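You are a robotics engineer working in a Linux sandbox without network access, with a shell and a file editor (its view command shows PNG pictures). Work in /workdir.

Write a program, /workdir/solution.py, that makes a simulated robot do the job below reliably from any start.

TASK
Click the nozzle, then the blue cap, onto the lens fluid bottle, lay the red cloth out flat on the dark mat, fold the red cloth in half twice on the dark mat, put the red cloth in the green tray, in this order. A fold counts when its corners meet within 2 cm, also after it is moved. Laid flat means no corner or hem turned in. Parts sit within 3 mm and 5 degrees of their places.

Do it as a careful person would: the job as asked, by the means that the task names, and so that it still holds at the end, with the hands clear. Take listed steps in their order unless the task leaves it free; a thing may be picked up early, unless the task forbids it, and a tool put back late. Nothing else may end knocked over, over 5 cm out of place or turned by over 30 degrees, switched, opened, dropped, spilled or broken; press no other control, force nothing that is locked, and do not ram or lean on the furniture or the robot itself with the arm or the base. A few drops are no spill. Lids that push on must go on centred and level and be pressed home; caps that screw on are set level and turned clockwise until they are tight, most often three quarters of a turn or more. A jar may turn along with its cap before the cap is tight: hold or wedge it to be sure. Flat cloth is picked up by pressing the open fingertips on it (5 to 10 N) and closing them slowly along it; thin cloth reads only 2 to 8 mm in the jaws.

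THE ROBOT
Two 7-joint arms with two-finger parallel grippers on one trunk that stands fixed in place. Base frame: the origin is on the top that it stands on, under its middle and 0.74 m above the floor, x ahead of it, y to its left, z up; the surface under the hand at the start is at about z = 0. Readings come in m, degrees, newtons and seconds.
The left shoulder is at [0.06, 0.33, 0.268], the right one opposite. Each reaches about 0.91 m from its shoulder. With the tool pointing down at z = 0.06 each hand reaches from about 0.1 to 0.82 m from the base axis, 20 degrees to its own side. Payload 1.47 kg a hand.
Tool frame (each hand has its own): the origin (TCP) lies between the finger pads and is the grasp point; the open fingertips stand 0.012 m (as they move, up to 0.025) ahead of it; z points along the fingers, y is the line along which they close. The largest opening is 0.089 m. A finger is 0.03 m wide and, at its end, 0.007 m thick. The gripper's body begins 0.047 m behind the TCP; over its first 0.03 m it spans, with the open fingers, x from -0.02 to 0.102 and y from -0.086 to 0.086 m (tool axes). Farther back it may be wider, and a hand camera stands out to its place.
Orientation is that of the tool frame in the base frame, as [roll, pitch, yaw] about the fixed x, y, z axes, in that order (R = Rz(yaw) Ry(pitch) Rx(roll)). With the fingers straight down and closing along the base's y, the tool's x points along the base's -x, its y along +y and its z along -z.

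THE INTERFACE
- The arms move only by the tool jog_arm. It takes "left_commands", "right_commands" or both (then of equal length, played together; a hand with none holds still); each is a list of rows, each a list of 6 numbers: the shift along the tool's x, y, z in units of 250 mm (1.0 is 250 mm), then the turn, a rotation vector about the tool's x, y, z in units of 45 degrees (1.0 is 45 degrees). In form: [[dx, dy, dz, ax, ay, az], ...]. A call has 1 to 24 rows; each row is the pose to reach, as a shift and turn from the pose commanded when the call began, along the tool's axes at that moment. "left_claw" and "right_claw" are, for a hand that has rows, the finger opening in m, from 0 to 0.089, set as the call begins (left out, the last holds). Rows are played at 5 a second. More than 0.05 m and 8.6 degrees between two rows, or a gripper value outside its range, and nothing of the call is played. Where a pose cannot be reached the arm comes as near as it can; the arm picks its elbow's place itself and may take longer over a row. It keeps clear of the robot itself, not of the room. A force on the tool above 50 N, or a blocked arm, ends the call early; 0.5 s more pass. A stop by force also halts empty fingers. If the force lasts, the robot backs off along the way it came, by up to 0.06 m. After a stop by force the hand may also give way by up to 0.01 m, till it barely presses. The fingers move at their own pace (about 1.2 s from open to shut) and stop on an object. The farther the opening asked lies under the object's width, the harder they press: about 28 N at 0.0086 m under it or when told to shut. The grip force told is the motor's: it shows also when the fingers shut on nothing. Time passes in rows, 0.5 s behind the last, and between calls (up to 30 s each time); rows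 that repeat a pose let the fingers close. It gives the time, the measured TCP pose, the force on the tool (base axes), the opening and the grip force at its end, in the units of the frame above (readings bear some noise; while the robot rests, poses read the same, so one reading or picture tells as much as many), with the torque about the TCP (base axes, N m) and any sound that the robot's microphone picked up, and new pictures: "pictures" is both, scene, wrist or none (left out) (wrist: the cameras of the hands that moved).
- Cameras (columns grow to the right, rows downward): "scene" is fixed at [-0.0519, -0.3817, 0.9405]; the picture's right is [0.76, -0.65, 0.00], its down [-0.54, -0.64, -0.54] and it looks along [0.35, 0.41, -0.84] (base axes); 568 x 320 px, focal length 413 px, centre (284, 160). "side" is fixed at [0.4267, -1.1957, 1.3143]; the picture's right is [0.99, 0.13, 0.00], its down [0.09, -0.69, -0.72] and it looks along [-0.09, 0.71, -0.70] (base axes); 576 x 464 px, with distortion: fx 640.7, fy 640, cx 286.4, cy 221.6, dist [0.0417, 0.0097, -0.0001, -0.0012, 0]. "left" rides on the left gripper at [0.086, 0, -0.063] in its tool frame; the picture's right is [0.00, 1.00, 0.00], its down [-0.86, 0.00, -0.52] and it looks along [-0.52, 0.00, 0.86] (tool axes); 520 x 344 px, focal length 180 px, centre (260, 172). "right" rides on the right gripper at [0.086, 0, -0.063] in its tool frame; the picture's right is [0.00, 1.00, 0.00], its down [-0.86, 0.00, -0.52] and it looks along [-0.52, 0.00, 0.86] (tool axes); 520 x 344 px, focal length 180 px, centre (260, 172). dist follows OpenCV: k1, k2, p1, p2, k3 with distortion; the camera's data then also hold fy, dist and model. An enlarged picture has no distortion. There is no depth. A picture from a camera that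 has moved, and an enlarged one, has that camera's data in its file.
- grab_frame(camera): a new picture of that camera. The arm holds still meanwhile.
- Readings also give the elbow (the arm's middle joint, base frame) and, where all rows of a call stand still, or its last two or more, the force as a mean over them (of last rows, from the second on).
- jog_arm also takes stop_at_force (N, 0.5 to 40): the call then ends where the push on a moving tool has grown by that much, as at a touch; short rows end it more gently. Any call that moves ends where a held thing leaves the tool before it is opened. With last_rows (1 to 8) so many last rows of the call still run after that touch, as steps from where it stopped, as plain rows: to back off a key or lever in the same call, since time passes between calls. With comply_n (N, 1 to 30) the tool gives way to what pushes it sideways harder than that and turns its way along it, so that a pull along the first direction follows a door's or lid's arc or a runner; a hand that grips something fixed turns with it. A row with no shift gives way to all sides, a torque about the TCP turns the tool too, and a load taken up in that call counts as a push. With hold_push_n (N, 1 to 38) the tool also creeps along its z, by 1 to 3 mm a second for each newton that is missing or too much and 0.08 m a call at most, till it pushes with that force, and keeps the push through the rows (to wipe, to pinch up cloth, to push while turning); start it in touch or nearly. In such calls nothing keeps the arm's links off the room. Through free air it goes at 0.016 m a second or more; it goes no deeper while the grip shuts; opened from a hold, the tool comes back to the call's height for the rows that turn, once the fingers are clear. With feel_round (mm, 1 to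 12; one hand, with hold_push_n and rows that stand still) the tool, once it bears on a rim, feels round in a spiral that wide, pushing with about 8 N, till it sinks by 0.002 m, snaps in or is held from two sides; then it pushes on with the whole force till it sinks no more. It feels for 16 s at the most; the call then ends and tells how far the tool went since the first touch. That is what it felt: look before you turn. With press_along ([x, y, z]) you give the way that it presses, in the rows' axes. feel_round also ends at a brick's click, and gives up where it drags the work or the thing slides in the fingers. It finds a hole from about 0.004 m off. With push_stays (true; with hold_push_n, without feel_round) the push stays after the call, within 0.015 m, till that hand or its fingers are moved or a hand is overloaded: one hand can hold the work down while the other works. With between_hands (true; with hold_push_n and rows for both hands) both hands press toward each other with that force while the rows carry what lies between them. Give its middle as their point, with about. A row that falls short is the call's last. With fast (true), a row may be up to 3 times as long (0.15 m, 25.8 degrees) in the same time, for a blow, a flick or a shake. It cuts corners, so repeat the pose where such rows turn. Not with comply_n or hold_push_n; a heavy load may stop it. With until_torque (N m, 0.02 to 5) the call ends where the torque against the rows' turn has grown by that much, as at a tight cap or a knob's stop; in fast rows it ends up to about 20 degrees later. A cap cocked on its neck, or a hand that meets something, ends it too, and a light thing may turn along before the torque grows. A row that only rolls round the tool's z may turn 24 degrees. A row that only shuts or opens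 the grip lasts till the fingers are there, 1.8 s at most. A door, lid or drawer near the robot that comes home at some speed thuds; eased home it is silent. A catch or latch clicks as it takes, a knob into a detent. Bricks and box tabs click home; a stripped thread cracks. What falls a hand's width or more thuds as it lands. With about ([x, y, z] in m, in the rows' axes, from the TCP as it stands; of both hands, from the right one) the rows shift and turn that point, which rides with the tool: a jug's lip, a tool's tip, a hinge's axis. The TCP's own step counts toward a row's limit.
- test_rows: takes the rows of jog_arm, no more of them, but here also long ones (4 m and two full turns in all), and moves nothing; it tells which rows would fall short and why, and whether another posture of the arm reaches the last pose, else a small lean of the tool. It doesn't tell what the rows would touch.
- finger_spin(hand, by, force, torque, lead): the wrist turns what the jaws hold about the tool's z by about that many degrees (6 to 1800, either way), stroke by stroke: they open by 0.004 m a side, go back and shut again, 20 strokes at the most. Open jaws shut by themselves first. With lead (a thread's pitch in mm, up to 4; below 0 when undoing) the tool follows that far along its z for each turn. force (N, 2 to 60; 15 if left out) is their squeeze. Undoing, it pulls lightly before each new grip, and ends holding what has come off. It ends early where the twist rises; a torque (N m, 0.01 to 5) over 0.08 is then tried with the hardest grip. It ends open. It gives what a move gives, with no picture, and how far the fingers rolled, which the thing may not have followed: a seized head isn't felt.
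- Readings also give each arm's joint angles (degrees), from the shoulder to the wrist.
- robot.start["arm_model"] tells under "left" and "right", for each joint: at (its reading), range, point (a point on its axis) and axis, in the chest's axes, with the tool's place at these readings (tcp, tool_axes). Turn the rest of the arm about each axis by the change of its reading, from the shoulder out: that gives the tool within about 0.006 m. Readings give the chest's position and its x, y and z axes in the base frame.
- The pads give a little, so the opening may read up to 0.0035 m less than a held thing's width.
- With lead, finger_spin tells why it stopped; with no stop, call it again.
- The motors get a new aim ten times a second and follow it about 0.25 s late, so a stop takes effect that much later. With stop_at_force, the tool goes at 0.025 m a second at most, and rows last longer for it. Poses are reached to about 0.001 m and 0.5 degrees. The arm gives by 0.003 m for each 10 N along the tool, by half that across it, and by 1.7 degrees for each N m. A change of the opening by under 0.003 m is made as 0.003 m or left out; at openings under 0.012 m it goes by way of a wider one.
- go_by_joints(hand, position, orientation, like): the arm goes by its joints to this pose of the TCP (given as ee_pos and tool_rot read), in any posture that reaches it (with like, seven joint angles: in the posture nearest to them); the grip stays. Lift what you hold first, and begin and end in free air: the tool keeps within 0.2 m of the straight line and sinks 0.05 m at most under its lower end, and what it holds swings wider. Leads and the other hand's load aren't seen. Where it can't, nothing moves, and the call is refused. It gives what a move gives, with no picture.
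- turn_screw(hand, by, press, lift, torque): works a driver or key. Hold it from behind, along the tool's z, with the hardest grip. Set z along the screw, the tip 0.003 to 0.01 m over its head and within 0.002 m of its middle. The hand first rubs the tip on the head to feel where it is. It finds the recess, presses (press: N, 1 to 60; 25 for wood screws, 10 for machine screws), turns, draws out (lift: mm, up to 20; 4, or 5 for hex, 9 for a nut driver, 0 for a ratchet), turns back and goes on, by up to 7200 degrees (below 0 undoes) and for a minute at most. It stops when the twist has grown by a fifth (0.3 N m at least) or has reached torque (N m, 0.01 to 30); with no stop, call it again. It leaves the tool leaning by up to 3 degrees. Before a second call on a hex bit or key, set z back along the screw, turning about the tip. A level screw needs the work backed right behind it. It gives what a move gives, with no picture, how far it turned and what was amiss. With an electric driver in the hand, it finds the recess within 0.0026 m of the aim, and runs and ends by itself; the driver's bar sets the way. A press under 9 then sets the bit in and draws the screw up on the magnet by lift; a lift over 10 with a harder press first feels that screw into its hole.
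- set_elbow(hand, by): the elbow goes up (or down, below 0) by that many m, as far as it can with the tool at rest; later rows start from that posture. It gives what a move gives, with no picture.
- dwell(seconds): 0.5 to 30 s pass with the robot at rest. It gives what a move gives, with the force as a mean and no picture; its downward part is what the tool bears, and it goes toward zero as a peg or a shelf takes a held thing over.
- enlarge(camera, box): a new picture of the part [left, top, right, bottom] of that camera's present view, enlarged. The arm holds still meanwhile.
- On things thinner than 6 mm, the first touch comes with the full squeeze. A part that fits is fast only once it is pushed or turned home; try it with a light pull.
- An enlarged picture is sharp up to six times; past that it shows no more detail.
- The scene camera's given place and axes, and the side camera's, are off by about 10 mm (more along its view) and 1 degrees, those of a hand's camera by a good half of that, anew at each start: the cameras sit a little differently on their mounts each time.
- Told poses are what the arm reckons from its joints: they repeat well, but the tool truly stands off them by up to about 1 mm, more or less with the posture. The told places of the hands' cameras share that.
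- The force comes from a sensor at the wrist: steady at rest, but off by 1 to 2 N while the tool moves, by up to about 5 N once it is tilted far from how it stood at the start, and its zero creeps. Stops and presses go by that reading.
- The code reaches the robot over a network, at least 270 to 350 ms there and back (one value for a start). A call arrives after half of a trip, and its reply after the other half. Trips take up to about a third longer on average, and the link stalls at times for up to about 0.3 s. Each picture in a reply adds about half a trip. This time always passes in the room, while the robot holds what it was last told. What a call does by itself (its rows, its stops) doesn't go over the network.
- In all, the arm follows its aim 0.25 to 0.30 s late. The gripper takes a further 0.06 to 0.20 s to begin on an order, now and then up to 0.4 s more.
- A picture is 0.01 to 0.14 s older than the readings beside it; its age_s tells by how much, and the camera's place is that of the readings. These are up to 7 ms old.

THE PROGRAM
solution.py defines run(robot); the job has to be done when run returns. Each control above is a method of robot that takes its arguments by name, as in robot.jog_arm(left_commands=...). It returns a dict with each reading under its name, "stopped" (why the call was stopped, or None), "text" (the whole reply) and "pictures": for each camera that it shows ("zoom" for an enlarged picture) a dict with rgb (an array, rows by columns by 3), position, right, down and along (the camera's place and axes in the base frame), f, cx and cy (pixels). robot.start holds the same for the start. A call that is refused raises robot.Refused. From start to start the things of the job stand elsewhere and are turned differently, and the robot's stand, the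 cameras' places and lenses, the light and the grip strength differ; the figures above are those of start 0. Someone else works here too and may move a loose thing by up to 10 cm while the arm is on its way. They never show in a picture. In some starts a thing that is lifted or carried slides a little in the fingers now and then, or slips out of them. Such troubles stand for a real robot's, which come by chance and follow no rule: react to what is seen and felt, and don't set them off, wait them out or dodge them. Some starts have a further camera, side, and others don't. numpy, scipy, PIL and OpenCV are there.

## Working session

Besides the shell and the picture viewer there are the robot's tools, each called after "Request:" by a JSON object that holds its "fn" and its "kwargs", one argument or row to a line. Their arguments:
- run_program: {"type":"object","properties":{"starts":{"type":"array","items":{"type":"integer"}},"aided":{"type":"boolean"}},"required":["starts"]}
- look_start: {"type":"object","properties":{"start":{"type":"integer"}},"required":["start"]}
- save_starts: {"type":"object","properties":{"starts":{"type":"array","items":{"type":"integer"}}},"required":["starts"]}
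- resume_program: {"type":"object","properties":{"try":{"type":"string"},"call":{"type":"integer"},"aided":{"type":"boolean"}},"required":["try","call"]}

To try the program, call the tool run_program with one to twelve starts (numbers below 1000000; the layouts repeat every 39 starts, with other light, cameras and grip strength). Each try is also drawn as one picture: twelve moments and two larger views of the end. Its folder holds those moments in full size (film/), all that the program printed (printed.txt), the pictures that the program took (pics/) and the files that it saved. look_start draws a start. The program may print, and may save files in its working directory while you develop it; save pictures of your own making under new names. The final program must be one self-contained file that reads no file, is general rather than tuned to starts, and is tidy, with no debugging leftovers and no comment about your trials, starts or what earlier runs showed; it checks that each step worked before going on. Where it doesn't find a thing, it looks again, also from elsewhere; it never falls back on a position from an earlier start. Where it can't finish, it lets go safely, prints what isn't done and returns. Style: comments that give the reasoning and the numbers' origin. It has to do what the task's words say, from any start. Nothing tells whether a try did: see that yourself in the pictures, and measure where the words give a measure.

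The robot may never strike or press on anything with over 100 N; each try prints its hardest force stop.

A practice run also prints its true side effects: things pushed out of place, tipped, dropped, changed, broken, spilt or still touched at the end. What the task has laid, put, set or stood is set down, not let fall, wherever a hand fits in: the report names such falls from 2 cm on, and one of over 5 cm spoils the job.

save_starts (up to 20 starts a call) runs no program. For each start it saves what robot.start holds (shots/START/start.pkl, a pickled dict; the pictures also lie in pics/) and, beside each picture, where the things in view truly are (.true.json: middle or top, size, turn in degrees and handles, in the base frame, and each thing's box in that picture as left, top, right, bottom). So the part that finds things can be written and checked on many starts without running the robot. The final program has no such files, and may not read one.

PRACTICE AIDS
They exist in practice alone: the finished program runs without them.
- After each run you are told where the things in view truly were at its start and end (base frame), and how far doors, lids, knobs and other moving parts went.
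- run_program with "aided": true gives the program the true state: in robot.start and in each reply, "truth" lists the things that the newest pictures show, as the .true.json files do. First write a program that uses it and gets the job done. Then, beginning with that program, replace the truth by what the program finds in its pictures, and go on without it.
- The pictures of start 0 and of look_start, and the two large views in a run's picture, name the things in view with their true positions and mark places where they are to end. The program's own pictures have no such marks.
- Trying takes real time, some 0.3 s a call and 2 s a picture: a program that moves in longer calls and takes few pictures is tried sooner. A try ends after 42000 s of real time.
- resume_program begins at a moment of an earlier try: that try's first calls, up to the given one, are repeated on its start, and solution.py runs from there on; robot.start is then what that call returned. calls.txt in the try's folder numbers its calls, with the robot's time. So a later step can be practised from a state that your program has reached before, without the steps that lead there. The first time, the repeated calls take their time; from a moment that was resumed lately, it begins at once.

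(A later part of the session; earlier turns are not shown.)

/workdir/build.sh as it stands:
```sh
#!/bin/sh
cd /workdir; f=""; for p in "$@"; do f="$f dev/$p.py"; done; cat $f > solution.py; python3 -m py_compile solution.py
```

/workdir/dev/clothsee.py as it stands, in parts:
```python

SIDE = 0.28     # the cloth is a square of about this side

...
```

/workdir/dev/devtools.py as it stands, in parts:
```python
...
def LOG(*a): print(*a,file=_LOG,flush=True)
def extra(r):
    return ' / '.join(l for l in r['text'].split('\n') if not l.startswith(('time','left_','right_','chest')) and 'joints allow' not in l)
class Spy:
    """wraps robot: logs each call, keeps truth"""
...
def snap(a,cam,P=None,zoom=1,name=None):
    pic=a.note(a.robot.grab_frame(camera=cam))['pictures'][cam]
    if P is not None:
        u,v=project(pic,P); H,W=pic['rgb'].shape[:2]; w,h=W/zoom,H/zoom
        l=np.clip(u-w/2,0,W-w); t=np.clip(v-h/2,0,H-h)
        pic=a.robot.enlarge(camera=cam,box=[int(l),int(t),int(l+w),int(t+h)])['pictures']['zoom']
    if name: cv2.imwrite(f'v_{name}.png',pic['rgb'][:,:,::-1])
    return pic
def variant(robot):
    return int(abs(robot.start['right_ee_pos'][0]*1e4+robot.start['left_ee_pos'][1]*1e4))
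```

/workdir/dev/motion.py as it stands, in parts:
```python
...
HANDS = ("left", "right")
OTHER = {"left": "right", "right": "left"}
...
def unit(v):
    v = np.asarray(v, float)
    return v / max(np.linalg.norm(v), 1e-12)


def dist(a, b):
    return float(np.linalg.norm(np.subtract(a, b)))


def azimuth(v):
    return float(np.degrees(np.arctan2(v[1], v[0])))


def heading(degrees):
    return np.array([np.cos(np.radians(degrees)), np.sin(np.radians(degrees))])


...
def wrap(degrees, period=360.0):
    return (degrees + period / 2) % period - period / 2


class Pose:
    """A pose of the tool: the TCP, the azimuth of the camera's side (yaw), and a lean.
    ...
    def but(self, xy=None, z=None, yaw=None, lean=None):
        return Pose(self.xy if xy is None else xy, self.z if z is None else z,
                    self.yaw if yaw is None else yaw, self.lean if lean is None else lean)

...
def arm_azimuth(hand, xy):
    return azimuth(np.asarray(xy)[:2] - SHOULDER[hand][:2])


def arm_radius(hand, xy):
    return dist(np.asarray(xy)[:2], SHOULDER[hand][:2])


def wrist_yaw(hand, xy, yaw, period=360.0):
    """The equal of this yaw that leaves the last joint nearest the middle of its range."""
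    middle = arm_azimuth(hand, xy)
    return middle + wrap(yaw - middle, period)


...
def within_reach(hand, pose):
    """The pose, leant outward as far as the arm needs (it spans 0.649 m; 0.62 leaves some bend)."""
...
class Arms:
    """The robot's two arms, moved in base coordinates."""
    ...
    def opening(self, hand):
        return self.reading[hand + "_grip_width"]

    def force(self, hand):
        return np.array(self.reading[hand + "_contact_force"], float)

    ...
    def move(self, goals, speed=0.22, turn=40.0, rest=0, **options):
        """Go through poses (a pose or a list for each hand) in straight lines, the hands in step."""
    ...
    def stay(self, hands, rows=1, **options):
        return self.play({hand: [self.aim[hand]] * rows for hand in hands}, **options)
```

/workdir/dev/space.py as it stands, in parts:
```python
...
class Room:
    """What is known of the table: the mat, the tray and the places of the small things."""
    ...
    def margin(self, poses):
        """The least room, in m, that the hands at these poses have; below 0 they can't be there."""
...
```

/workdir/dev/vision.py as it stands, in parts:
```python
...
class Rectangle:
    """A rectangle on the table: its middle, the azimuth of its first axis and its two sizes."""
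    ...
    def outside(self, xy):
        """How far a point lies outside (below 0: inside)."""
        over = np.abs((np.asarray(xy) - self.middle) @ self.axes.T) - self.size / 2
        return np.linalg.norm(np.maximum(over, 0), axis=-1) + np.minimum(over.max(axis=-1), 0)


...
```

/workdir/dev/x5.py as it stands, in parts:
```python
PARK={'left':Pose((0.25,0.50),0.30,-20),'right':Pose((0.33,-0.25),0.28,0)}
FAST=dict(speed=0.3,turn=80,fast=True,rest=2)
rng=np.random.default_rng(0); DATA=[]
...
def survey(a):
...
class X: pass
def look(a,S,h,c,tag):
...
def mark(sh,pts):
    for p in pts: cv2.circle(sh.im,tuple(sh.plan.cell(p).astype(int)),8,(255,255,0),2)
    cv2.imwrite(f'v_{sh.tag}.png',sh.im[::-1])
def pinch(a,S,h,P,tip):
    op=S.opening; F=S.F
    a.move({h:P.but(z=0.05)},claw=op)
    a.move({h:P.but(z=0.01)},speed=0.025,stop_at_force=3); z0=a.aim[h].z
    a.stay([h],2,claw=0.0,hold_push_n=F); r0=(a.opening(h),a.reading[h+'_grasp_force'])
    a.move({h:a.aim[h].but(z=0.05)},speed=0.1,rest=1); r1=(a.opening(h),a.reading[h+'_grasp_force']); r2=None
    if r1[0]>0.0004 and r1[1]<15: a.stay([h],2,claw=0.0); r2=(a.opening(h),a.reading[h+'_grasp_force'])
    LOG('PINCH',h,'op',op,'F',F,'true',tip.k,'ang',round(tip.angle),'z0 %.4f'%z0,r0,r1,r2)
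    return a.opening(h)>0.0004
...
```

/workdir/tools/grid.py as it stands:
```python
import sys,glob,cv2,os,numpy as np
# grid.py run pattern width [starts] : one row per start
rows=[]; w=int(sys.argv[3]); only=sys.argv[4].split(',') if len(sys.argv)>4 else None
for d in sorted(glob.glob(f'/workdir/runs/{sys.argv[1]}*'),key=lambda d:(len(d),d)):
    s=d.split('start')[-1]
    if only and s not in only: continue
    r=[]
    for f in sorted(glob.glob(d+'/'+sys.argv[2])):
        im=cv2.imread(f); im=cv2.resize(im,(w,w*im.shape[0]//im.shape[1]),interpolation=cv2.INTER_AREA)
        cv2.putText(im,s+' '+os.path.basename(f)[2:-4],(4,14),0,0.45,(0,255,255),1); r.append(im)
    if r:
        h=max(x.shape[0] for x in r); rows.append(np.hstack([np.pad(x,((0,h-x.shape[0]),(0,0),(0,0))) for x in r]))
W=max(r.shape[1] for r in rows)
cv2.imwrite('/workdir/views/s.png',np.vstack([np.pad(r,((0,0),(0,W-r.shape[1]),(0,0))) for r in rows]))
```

View /workdir/views/s.png

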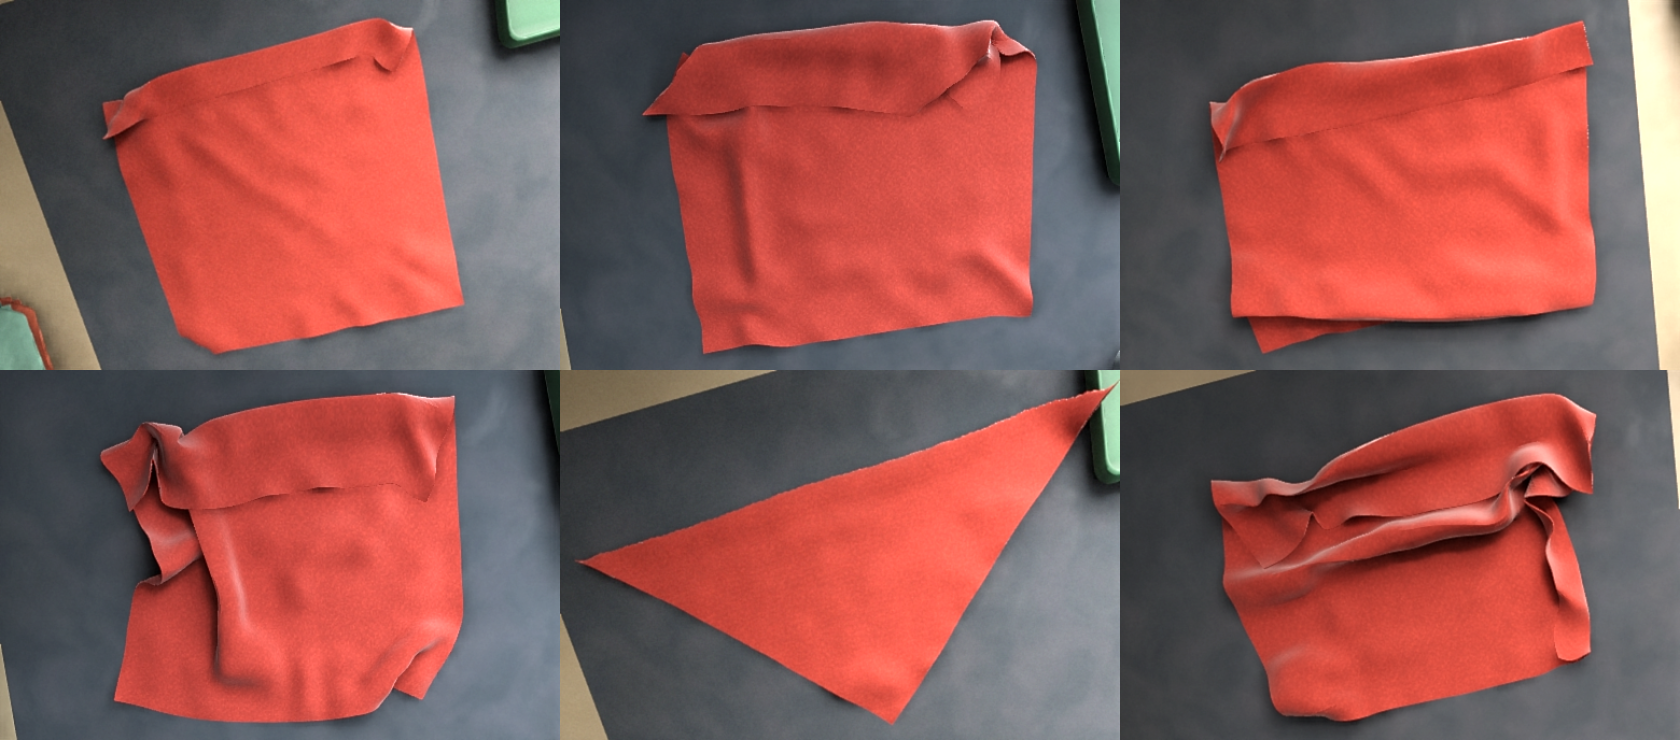

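```bash
cd /workdir
sed -i 's/^SIDE = 0.28 /SIDE = 0.30 /' dev/clothsee.py
python3 - <<'E'
s=open('dev/x5.py').read()
head=s[:s.index('def pinch(')]
open('dev/xbase.py','w').write(head)
E
cat > dev/x6.py <<'E'
def pinch(a,S,h,P,tag='',op=0.045,F=None,lift=0.05):
    F=F or S.F
    a.move({h:P.but(z=0.05)},claw=op)
    a.move({h:P.but(z=0.01)},speed=0.025,stop_at_force=3); z0=a.aim[h].z; st=lambda:(a.opening(h),a.reading[h+'_grasp_force'])
    a.stay([h],2,claw=0.0055,hold_push_n=F); r0=st()
    a.stay([h],1,claw=0.0); r1=st()
    a.move({h:a.aim[h].but(z=lift)},speed=0.1,rest=1); r2=st()
    LOG('PINCH',h,'F',F,tag,'z0 %.4f'%z0,r0,r1,r2)
    return r2[0]>0.0004 and r2[1]>2
def grip_for(tip,toward):
    """(xy, azimuth of ridge pointing outward)"""
    if 72<tip.angle<108:
        e1,e2=sorted(tip.arms,key=lambda e:-e@toward)
        return tip.xy+e2*0.030+e1*0.012, azimuth(-e1)
    s=0.027/np.tan(np.radians(np.clip(tip.angle,60,100)/2))+0.004
    return tip.xy+tip.inward*s, azimuth(-tip.inward)
def line_poses(mid,phi,w,z,yaws):
    return {h:within_reach(h,Pose(np.array(mid)+s*heading(phi)*w/2,z,yaws[h])) for h,s in (('left',1),('right',-1))}
def plan_pair(room,sh,A,B,S):
    best=None
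    for L,R in ((A,B),(B,A)):
        tips={'left':L,'right':R}; G={h:grip_for(tips[h],unit(tips[OTHER[h]].xy-tips[h].xy)) for h in HANDS}; g={h:G[h][0] for h in HANDS}
        phi=90+wrap(azimuth(g['left']-g['right'])-90); w=dist(*g.values()); mid=(g['left']+g['right'])/2
        if abs(phi-90)>115: continue
        way=1 if (mid-sh.middle)@heading(phi-90)>-0.02 else -1
        hang=np.array([0.225 if way>0 else room.mat.middle[0]+0.205,S.C[1]])
        for fl in (0,180):
          for fr in (0,180):
            yaws={h:wrist_yaw(h,g[h],G[h][1]+f) for h,f in (('left',fl),('right',fr))}
            P={h:within_reach(h,Pose(g[h],0.026,yaws[h])) for h in HANDS}
            if max(np.linalg.norm(p.lean) for p in P.values())>12: continue
            m=room.margin(P); end={h:np.clip(yaws[h]+90-phi,*( (-150,140) if h=='left' else (-105,190))) for h in HANDS}
            path=[]
            for t in np.linspace(0,1,5):
                path.append(line_poses(mid+(hang-mid)*t,phi+(90-phi)*t,w,0.14+0.24*min(1,t*2),{h:yaws[h]+(end[h]-yaws[h])*t for h in HANDS}))
                m=min(m,room.margin(path[-1]))
            sc=min(m,0.015)-0.00003*abs(phi-90)-0.002*(fl+fr)/180
            if m>0.002 and (best is None or sc>best[0]): best=(sc,P,tips,path,end,hang,way)
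    return best
def release(a,hs,S,mode=0,out=None):
    if mode==0: a.stay(hs,claw=0.055)
    else:
        a.stay(hs,2,hold_push_n=5)
        if mode==1: a.stay(hs,2,claw=0.055,hold_push_n=5)
        else: a.move({h:a.aim[h].but(xy=a.aim[h].xy+out*0.025) for h in hs},speed=0.03,rest=1,claw=0.055,hold_push_n=5)
    a.move({h:a.aim[h].but(z=0.14) for h in hs},speed=0.15,rest=1)
def fetch(a,S,room,sh,h,tip):
    g,yaw=grip_for(tip,heading(rng.random()*360)); mark(sh,[g]); opts=[within_reach(h,Pose(g,0.026,wrist_yaw(h,g,yaw+f))) for f in (0,180)]
    P=max(opts,key=lambda p:min(room.margin({h:p}),0.03)-abs(p.yaw-arm_azimuth(h,g))*1e-5)
    a.move({h:P.but(z=0.15)})
    if not pinch(a,S,h,P,f'true {tip.k} ang {tip.angle:.0f}'): return release(a,[h],S)
    lay_one(a,S,h)
def lay_one(a,S,h):
    P=a.aim[h].but(lean=(0,0)); d=heading(-80 if h=='right' else 80); st=S.C-d*0.19+(-0.03,0.03)
    a.move({h:[within_reach(h,p) for p in (P.but(z=0.25),P.but(z=0.48),P.but(xy=(P.xy+st)/2,z=0.48),P.but(xy=st,z=0.46))]},rest=5)
    a.move({h:[within_reach(h,P.but(xy=st+d*x,z=z)) for x,z in ((0.01,0.40),(0.33,0.06),(0.35,0.04))]},speed=0.15)
    release(a,[h],S)
def spread(a,S,room,sh,plan):
    _,P,tips,path,end,mid,way=plan; mark(sh,[p.xy for p in P.values()])
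    a.move({'left':P['left'].but(z=0.15)},**FAST); a.move({'right':P['right'].but(z=0.15)},**FAST)
    ok={h:pinch(a,S,h,P[h],f'true {tips[h].k} ang {tips[h].angle:.0f}') for h in HANDS}
    if not all(ok.values()): return release(a,HANDS,S)
    a.move({h:[p[h] for p in path] for h in HANDS})
    a.move(line_poses(mid,90,0.42,0.38,end),speed=0.025,stop_at_force=2)
    w=dist(a.aim['left'].xy,a.aim['right'].xy); f=a.force('left'); w-=0.005
    held=[h for h in HANDS if a.opening(h)>0.0004]
    if len(held)==1:
        o=OTHER[held[0]]; a.move({o:PARK[o]}); LOG('LOST',o); return lay_one(a,S,held[0])
    a.move(line_poses(mid,90,w,0.38,end),rest=5); snap(a,'scene'); C=np.array(a.robot.truth['red cloth']['own_corners'])
    mode=int(rng.integers(3))
    LOG('TAUT %.3f'%w,'way',way,'mode',mode,[(h,a.opening(h),int(np.argmin(np.linalg.norm(C-a.aim[h].p+(0,0,0.02),axis=1))),float(np.linalg.norm(C-a.aim[h].p+(0,0,0.02),axis=1).min().round(3))) for h in HANDS])
    x1=room.mat.middle[0]+0.17 if way>0 else max(room.mat.middle[0]-0.15,0.25); y=S.C[1]+max(0,w/2-0.14)
    path=[line_poses([x,y],90,w,z,end) for x,z in ((mid[0]+way*0.02,0.31),(x1-way*0.05,0.07),(x1,0.045),(x1-way*0.005,0.029))]
    a.move({h:[p[h] for p in path] for h in HANDS},speed=0.15)
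    release(a,HANDS,S,mode if w<0.3 else 0,np.array([way,0]))
    sh.note=f'w{w:.2f} way{way} m{mode}'; cv2.putText(sh.im,sh.note,(150,30),0,1.0,(255,255,255),2,bottomLeftOrigin=True); mark(sh,[])
def setup(robot):
    global rng
    a=Arms(Spy(robot)); T=a.robot.truth; S=X(); v=variant(robot); rng=np.random.default_rng(v)
    S.F=(6,9)[v%2]; LOG('PARAM',S.F)
    a.move(PARK,**FAST); S.m,mat=survey(a)
    room=Room(); room.mat=mat; room.tray=Rectangle(T['green tray']['centre'][:2],T['green tray']['yaw'],(0.222,0.222)); room.things['bottle']=np.array(T['lens fluid bottle']['centre'][:2])
    y=max(mat.middle[1]-0.06,0.1)
    while min(room.tray.outside(np.array([[mat.middle[0]+x,y-0.15] for x in np.linspace(-0.15,0.22,9)])))<0.035: y+=0.01
    S.C=np.array([mat.middle[0]+0.0,y]); LOG('C',S.C); pickle.dump((S.m,mat.middle,mat.yaw,mat.size,S.C),open('calib.pkl','wb'))
    return a,S,room
def flatten(a,S,room,n=6):
    T=a.robot.truth
    for it in range(n):
        snap(a,'scene'); c=np.array(T['red cloth']['centre'][:2]); h='right' if c[1]<room.mat.middle[1]-0.28 else 'left'
        if h=='left': c=(c+S.C)/2
        sh=look(a,S,h,c,f'{it}')
        if sh.open>0.97: LOG('FLAT at call',a.robot.n); return sh
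        one=lambda t:(t.k is not None)*(1.0-(t.k is not None and sh.C[t.k,2]>0.004)*0.3)-min(abs(t.angle-90)/60,0.5)-t.blunt*20+rng.random()*0.1
        if h=='right': fetch(a,S,room,sh,'right',max([t for t in sh.tips if arm_radius('right',t.xy)>0.2],key=one)); continue
        pairs=[]
        for i,A in enumerate(sh.tips):
            for B in sh.tips[:i]:
                d=dist(A.xy,B.xy)
                if d<0.15: continue
                adj=A.k is not None and B.k is not None and (A.k-B.k)%2==1
                pairs.append((one(A)+one(B)+adj*1.5+min(d,0.3)*4,A,B))
        for sc,A,B in sorted(pairs,key=lambda p:-p[0])[:6]:
            plan=plan_pair(room,sh,A,B,S); LOG('PAIR',round(sc,2),A.k,B.k,'d %.2f'%dist(A.xy,B.xy),plan and round(plan[0],3))
            if plan: spread(a,S,room,sh,plan); break
        else:
            tip=max(sh.tips,key=one); h='left' if arm_radius('left',tip.xy)>0.21 else 'right'
            if h=='right': a.move({'left':PARK['left']},**FAST)
            fetch(a,S,room,sh,h,tip)
    return look(a,S,'left',S.C,f'{n}')
E
cat > dev/r6.py <<'E'
def run(robot):
    a,S,room=setup(robot)
    flatten(a,S,room,7)
E
./build.sh motion vision space clothsee devtools xbase x6 r6
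```

```text
(no output)
```

Request:
{"fn": "run_program", "kwargs": {
  "starts": [1,2,3,4,6,7,9,16,19,21],
  "aided": true
}}

```text
start 1: the program ran to its end; ended at 371 s after 178 calls; force stops 0; side effects: none; picture: runs/012_start1/film.png
truly, at the start (base frame, m): lens fluid bottle middle [0.261, -0.082, 0.037], turned -107.0 degrees; white dropper nozzle middle [0.107, 0.08, 0.014], turned 165.0 degrees; blue dropper cap middle [0.266, -0.152, 0.01], turned 27.0 degrees; red cloth middle [0.202, -0.256, 0.014], its own corners [[0.13, -0.196, 0.002], [0.093, -0.235, 0.001], [0.185, -0.386, 0.001], [0.312, -0.322, 0.001]], 29% lying open; dark mat top [0.355, 0.23, 0.0], turned 90.0 degrees; cloth tray top [0.499, -0.165, 0.004], turned -78.0 degrees; green tray middle [0.499, -0.165, 0.011], turned -78.0 degrees; pegged wooden platter middle [0.255, -0.57, 0.019], turned -90.0 degrees
truly, at the end (base frame, m): lens fluid bottle middle [0.261, -0.082, 0.037], turned -107.0 degrees; white dropper nozzle middle [0.107, 0.08, 0.014], turned 165.0 degrees; blue dropper cap middle [0.266, -0.152, 0.01], turned 27.0 degrees; red cloth middle [0.416, 0.154, 0.004], its own corners [[0.548, 0.298, 0.001], [0.28, 0.294, 0.001], [0.28, 0.005, 0.001], [0.56, 0.02, 0.005]], 88% lying open; dark mat top [0.355, 0.23, 0.0], turned 90.0 degrees; cloth tray top [0.499, -0.165, 0.004], turned -78.0 degrees; green tray middle [0.499, -0.165, 0.011], turned -78.0 degrees; pegged wooden platter middle [0.255, -0.57, 0.019], turned -90.0 degrees

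start 2: the program ran to its end; ended at 262 s after 130 calls; force stops 0; side effects: none; picture: runs/012_start2/film.png
truly, at the start (base frame, m): lens fluid bottle middle [0.338, -0.168, 0.037], turned -85.0 degrees; white dropper nozzle middle [0.229, -0.148, 0.014], turned 170.0 degrees; blue dropper cap middle [0.201, -0.196, 0.01], turned -138.0 degrees; red cloth middle [0.278, -0.351, 0.017], its own corners [[0.198, -0.278, 0.005], [0.236, -0.343, 0.001], [0.272, -0.481, 0.001], [0.382, -0.324, 0.003]], 29% lying open; dark mat top [0.405, 0.13, 0.0], turned 90.0 degrees; cloth tray top [0.564, -0.263, 0.004], turned -82.0 degrees; green tray middle [0.564, -0.263, 0.011], turned -82.0 degrees; pegged wooden platter middle [0.305, -0.67, 0.019], turned -90.0 degrees; window handle middle [0.779, -0.594, 0.537], turned to 0.0 degrees (shut 0.0, open 90.0)
truly, at the end (base frame, m): lens fluid bottle middle [0.338, -0.168, 0.037], turned -85.0 degrees; white dropper nozzle middle [0.229, -0.148, 0.014], turned 170.0 degrees; blue dropper cap middle [0.201, -0.196, 0.01], turned -138.0 degrees; red cloth middle [0.364, 0.111, 0.002], its own corners [[0.219, 0.257, 0.001], [0.505, 0.254, 0.001], [0.512, -0.029, 0.001], [0.225, -0.032, 0.004]], 98% lying open; dark mat top [0.405, 0.13, 0.0], turned 90.0 degrees; cloth tray top [0.564, -0.263, 0.004], turned -82.0 degrees; green tray middle [0.564, -0.263, 0.011], turned -82.0 degrees
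truly, parts that move: window handle turns from 0 (shut) to 90 (open) degrees: 0 at the start, 0 to 0 on the way, 0 at the end

start 3: the program ran to its end; ended at 363 s after 168 calls; force stops 0; side effects: none; picture: runs/012_start3/film.png
truly, at the start (base frame, m): lens fluid bottle middle [0.364, -0.093, 0.037], turned 169.0 degrees; white dropper nozzle middle [0.146, -0.059, 0.014], turned 163.0 degrees; blue dropper cap middle [0.216, -0.139, 0.01], turned -54.0 degrees; red cloth middle [0.258, -0.297, 0.015], its own corners [[0.187, -0.221, 0.002], [0.149, -0.289, 0.017], [0.249, -0.437, 0.001], [0.346, -0.272, 0.001]], 31% lying open; dark mat top [0.405, 0.18, 0.0], turned 90.0 degrees; cloth tray top [0.601, -0.198, 0.004], turned -91.0 degrees; green tray middle [0.601, -0.198, 0.011], turned -91.0 degrees; pegged wooden platter middle [0.305, -0.62, 0.019], turned -90.0 degrees
truly, at the end (base frame, m): lens fluid bottle middle [0.364, -0.093, 0.037], turned 169.0 degrees; white dropper nozzle middle [0.146, -0.059, 0.014], turned 163.0 degrees; blue dropper cap middle [0.216, -0.139, 0.01], turned -54.0 degrees; red cloth middle [0.478, 0.132, 0.005], its own corners [[0.32, 0.001, 0.001], [0.403, 0.26, 0.001], [0.592, 0.282, 0.007], [0.604, 0.011, 0.001]], 72% lying open; dark mat top [0.405, 0.18, 0.0], turned 90.0 degrees; cloth tray top [0.601, -0.198, 0.004], turned -91.0 degrees; green tray middle [0.601, -0.198, 0.011], turned -91.0 degrees

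start 4: the program ran to its end; ended at 293 s after 154 calls; force stops 0; side effects: none; picture: runs/012_start4/film.png
truly, at the start (base frame, m): lens fluid bottle middle [0.334, -0.086, 0.037], turned -135.0 degrees; white dropper nozzle middle [0.213, -0.155, 0.014], turned 49.0 degrees; blue dropper cap middle [0.15, -0.017, 0.01], turned 162.0 degrees; red cloth middle [0.255, -0.299, 0.017], its own corners [[0.171, -0.231, 0.006], [0.192, -0.301, 0.001], [0.268, -0.43, 0.001], [0.379, -0.32, 0.003]], 28% lying open; dark mat top [0.405, 0.18, 0.0], turned 90.0 degrees; cloth tray top [0.546, -0.214, 0.004], turned -85.0 degrees; green tray middle [0.546, -0.214, 0.011], turned -85.0 degrees; pegged wooden platter middle [0.305, -0.62, 0.019], turned -90.0 degrees; nylon glide ring middle [0.12, -0.545, 0.006], turned 90.0 degrees
truly, at the end (base frame, m): lens fluid bottle middle [0.334, -0.086, 0.037], turned -135.0 degrees; white dropper nozzle middle [0.213, -0.155, 0.014], turned 49.0 degrees; blue dropper cap middle [0.15, -0.017, 0.01], turned 162.0 degrees; red cloth middle [0.551, 0.143, 0.004], its own corners [[0.588, 0.34, 0.001], [0.409, 0.157, 0.014], [0.585, -0.041, 0.014], [0.45, 0.124, 0.001]], 51% lying open; dark mat top [0.405, 0.18, 0.0], turned 90.0 degrees; cloth tray top [0.546, -0.214, 0.004], turned -85.0 degrees; green tray middle [0.546, -0.214, 0.011], turned -85.0 degrees

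start 6: the program ran to its end; ended at 330 s after 170 calls; force stops 0; side effects: none; picture: runs/012_start6/film.png
truly, at the start (base frame, m): lens fluid bottle middle [0.087, -0.083, 0.037], turned -135.0 degrees; white dropper nozzle middle [0.427, -0.238, 0.014], turned -159.0 degrees; blue dropper cap middle [0.332, -0.188, 0.01], turned -167.0 degrees; red cloth middle [0.278, -0.404, 0.015], its own corners [[0.204, -0.356, 0.004], [0.234, -0.415, 0.001], [0.267, -0.542, 0.002], [0.395, -0.456, 0.001]], 29% lying open; dark mat top [0.405, 0.08, 0.0], turned 90.0 degrees; cloth tray top [0.594, -0.203, 0.004], turned -88.0 degrees; green tray middle [0.594, -0.203, 0.011], turned -88.0 degrees
truly, at the end (base frame, m): lens fluid bottle middle [0.087, -0.083, 0.037], turned -135.0 degrees; white dropper nozzle middle [0.427, -0.238, 0.014], turned -159.0 degrees; blue dropper cap middle [0.332, -0.188, 0.01], turned -167.0 degrees; red cloth middle [0.472, 0.115, 0.002], its own corners [[0.612, -0.034, 0.001], [0.621, 0.249, 0.002], [0.334, 0.269, 0.001], [0.324, -0.025, 0.002]], 94% lying open; dark mat top [0.405, 0.08, 0.0], turned 90.0 degrees; cloth tray top [0.594, -0.203, 0.004], turned -88.0 degrees; green tray middle [0.594, -0.203, 0.011], turned -88.0 degrees

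start 7: the program ran to its end; ended at 396 s after 182 calls; force stops 0; side effects: none; picture: runs/012_start7/film.png
truly, at the start (base frame, m): lens fluid bottle middle [0.282, -0.086, 0.037], turned -90.0 degrees; white dropper nozzle middle [0.219, -0.109, 0.014], turned 65.0 degrees; blue dropper cap middle [0.157, -0.174, 0.01], turned -83.0 degrees; red cloth middle [0.253, -0.299, 0.016], its own corners [[0.167, -0.235, 0.01], [0.219, -0.281, 0.001], [0.233, -0.427, 0.001], [0.378, -0.292, 0.001]], 31% lying open; dark mat top [0.355, 0.18, 0.0], turned 90.0 degrees; cloth tray top [0.527, -0.219, 0.004], turned -115.0 degrees; pegged wooden platter middle [0.255, -0.62, 0.019], turned -90.0 degrees; green tray middle [0.527, -0.219, 0.011], turned -115.0 degrees
truly, at the end (base frame, m): lens fluid bottle middle [0.282, -0.086, 0.037], turned -90.0 degrees; white dropper nozzle middle [0.219, -0.109, 0.014], turned 65.0 degrees; blue dropper cap middle [0.157, -0.174, 0.01], turned -83.0 degrees; red cloth middle [0.497, 0.132, 0.005], its own corners [[0.364, 0.079, 0.005], [0.529, -0.016, 0.006], [0.397, 0.176, 0.004], [0.496, 0.328, 0.001]], 50% lying open; dark mat top [0.355, 0.18, 0.0], turned 90.0 degrees; cloth tray top [0.527, -0.219, 0.004], turned -115.0 degrees; green tray middle [0.527, -0.219, 0.011], turned -115.0 degrees

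start 9: the program ran to its end; ended at 335 s after 166 calls; force stops 0; side effects: none; picture: runs/012_start9/film.png
truly, at the start (base frame, m): lens fluid bottle middle [0.299, -0.079, 0.037], turned 71.0 degrees; white dropper nozzle middle [0.197, -0.188, 0.014], turned -138.0 degrees; blue dropper cap middle [0.156, -0.074, 0.01], turned 0.0 degrees; red cloth middle [0.264, -0.3, 0.014], its own corners [[0.196, -0.225, 0.005], [0.151, -0.284, 0.02], [0.261, -0.441, 0.001], [0.383, -0.36, 0.001]], 32% lying open; dark mat top [0.405, 0.18, 0.0], turned 90.0 degrees; cloth tray top [0.584, -0.097, 0.004], turned -70.0 degrees; green tray middle [0.584, -0.097, 0.011], turned -70.0 degrees; pegged wooden platter middle [0.305, -0.62, 0.019], turned -90.0 degrees; window handle middle [0.779, -0.544, 0.537], turned to 0.0 degrees (shut 0.0, open 90.0)
truly, at the end (base frame, m): lens fluid bottle middle [0.299, -0.079, 0.037], turned 71.0 degrees; white dropper nozzle middle [0.197, -0.188, 0.014], turned -138.0 degrees; blue dropper cap middle [0.156, -0.074, 0.01], turned 0.0 degrees; red cloth middle [0.473, 0.223, 0.003], its own corners [[0.605, 0.372, 0.001], [0.326, 0.363, 0.001], [0.345, 0.069, 0.001], [0.617, 0.097, 0.002]], 88% lying open; dark mat top [0.405, 0.18, 0.0], turned 90.0 degrees; cloth tray top [0.584, -0.097, 0.004], turned -70.0 degrees; green tray middle [0.584, -0.097, 0.011], turned -70.0 degrees; folded green t-shirt middle [0.305, 0.551, 0.03], turned -89.0 degrees
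truly, parts that move: window handle turns from 0 (shut) to 90 (open) degrees: 0 at the start, 0 to 0 on the way, 0 at the end

start 16: the program ran to its end; ended at 382 s after 181 calls; force stops 0; side effects: none; picture: runs/012_start16/film.png
truly, at the start (base frame, m): lens fluid bottle middle [0.319, -0.033, 0.037], turned 82.0 degrees; white dropper nozzle middle [0.147, 0.013, 0.014], turned 63.0 degrees; blue dropper cap middle [0.145, -0.074, 0.01], turned -27.0 degrees; red cloth middle [0.266, -0.246, 0.015], its own corners [[0.185, -0.185, 0.005], [0.142, -0.219, 0.001], [0.256, -0.378, 0.001], [0.39, -0.297, 0.002]], 33% lying open; dark mat top [0.405, 0.23, 0.0], turned 90.0 degrees; cloth tray top [0.571, -0.143, 0.004], turned -63.0 degrees; green tray middle [0.571, -0.143, 0.011], turned -63.0 degrees; pegged wooden platter middle [0.305, -0.57, 0.019], turned -90.0 degrees
truly, at the end (base frame, m): lens fluid bottle middle [0.319, -0.033, 0.037], turned 82.0 degrees; white dropper nozzle middle [0.147, 0.013, 0.014], turned 63.0 degrees; blue dropper cap middle [0.145, -0.074, 0.01], turned -27.0 degrees; red cloth middle [0.486, 0.202, 0.003], its own corners [[0.61, 0.357, 0.001], [0.335, 0.327, 0.005], [0.362, 0.042, 0.008], [0.609, 0.075, 0.001]], 89% lying open; dark mat top [0.405, 0.23, 0.0], turned 90.0 degrees; cloth tray top [0.571, -0.143, 0.004], turned -63.0 degrees; green tray middle [0.571, -0.143, 0.011], turned -63.0 degrees; pegged wooden platter middle [0.305, -0.57, 0.019], turned -90.0 degrees; nylon glide ring middle [0.12, -0.495, 0.006], turned 90.0 degrees

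start 19: the program ran to its end; ended at 384 s after 183 calls; force stops 0; side effects: none; picture: runs/012_start19/film.png
truly, at the start (base frame, m): lens fluid bottle middle [0.21, -0.084, 0.037], turned 160.0 degrees; white dropper nozzle middle [0.317, -0.089, 0.014], turned 106.0 degrees; blue dropper cap middle [0.065, -0.077, 0.01], turned 168.0 degrees; red cloth middle [0.282, -0.295, 0.016], its own corners [[0.199, -0.232, 0.001], [0.243, -0.3, 0.003], [0.268, -0.424, 0.001], [0.416, -0.324, 0.001]], 31% lying open; dark mat top [0.405, 0.18, 0.0], turned 90.0 degrees; cloth tray top [0.569, -0.175, 0.004], turned -67.0 degrees; pegged wooden platter middle [0.305, -0.62, 0.019], turned -90.0 degrees; window handle middle [0.779, -0.543, 0.537], turned to 0.0 degrees (shut 0.0, open 90.0); green tray middle [0.569, -0.175, 0.011], turned -67.0 degrees
truly, at the end (base frame, m): lens fluid bottle middle [0.21, -0.084, 0.037], turned 160.0 degrees; white dropper nozzle middle [0.317, -0.089, 0.014], turned 106.0 degrees; blue dropper cap middle [0.065, -0.077, 0.01], turned 168.0 degrees; red cloth middle [0.478, 0.154, 0.002], its own corners [[0.323, 0.294, 0.001], [0.614, 0.31, 0.001], [0.631, 0.016, 0.002], [0.349, 0.004, 0.015]], 98% lying open; dark mat top [0.405, 0.18, 0.0], turned 90.0 degrees; cloth tray top [0.569, -0.175, 0.004], turned -67.0 degrees; green tray middle [0.569, -0.175, 0.011], turned -67.0 degrees
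truly, parts that move: window handle turns from 0 (shut) to 90 (open) degrees: 0 at the start, 0 to 0 on the way, 0 at the end

start 21: the program ran to its end; ended at 312 s after 153 calls; force stops 0; side effects: none; picture: runs/012_start21/film.png
truly, at the start (base frame, m): lens fluid bottle middle [0.028, -0.099, 0.037], turned -138.0 degrees; white dropper nozzle middle [0.317, -0.109, 0.014], turned -106.0 degrees; blue dropper cap middle [0.2, -0.09, 0.01], turned 28.0 degrees; red cloth middle [0.266, -0.307, 0.017], its own corners [[0.186, -0.239, 0.006], [0.224, -0.316, 0.001], [0.254, -0.434, 0.001], [0.366, -0.292, 0.001]], 30% lying open; dark mat top [0.405, 0.18, 0.0], turned 90.0 degrees; cloth tray top [0.546, -0.159, 0.004], turned -110.0 degrees; pegged wooden platter middle [0.305, -0.62, 0.019], turned -90.0 degrees; green tray middle [0.546, -0.159, 0.011], turned -110.0 degrees; nylon glide ring middle [0.12, -0.545, 0.006], turned 90.0 degrees
truly, at the end (base frame, m): lens fluid bottle middle [0.028, -0.099, 0.037], turned -138.0 degrees; white dropper nozzle middle [0.317, -0.109, 0.014], turned -106.0 degrees; blue dropper cap middle [0.2, -0.09, 0.01], turned 28.0 degrees; red cloth middle [0.463, 0.19, 0.003], its own corners [[0.322, 0.324, 0.001], [0.589, 0.332, 0.002], [0.541, 0.05, 0.001], [0.351, 0.057, 0.022]], 82% lying open; dark mat top [0.405, 0.18, 0.0], turned 90.0 degrees; cloth tray top [0.546, -0.159, 0.004], turned -110.0 degrees; green tray middle [0.546, -0.159, 0.011], turned -110.0 degrees
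```

```bash
cd /workdir && ls dev tools runs | head -100
```

```text
dev:
clothsee.py
devtools.py
e1.py
e2.py
e3.py
e4.py
lib0.py
motion.py
r6.py
space.py
vision.py
x1.py
x2.py
x3.py
x4.py
x5.py
x6.py
xbase.py

runs:
003_start0
004_start0
005_start0
006_start1
006_start2
006_start3
006_start4
006_start5
006_start6
007_start1
007_start2
007_start3
007_start4
007_start5
007_start6
007_start7
007_start9
008_start13
008_start15
008_start20
008_start21
008_start25
008_start30
008_start5
008_start6
009_start11
009_start16
009_start19
009_start24
009_start3
009_start35
009_start38
009_start4
010_start0
010_start10
010_start16
010_start17
010_start22
010_start27
010_start35
010_start37
011_start1
011_start16
011_start19
011_start2
011_start21
011_start3
011_start30
011_start35
011_start4
011_start6
011_start7
011_start9
012_start1
012_start16
012_start19
012_start2
012_start21
012_start3
012_start4
012_start6
012_start7
012_start9

tools:
c0.py
grid.py
lay.py
ld.py
mont.py
sheet.py
t_cal.py
t_cal2.py
top.py
vs.py
```

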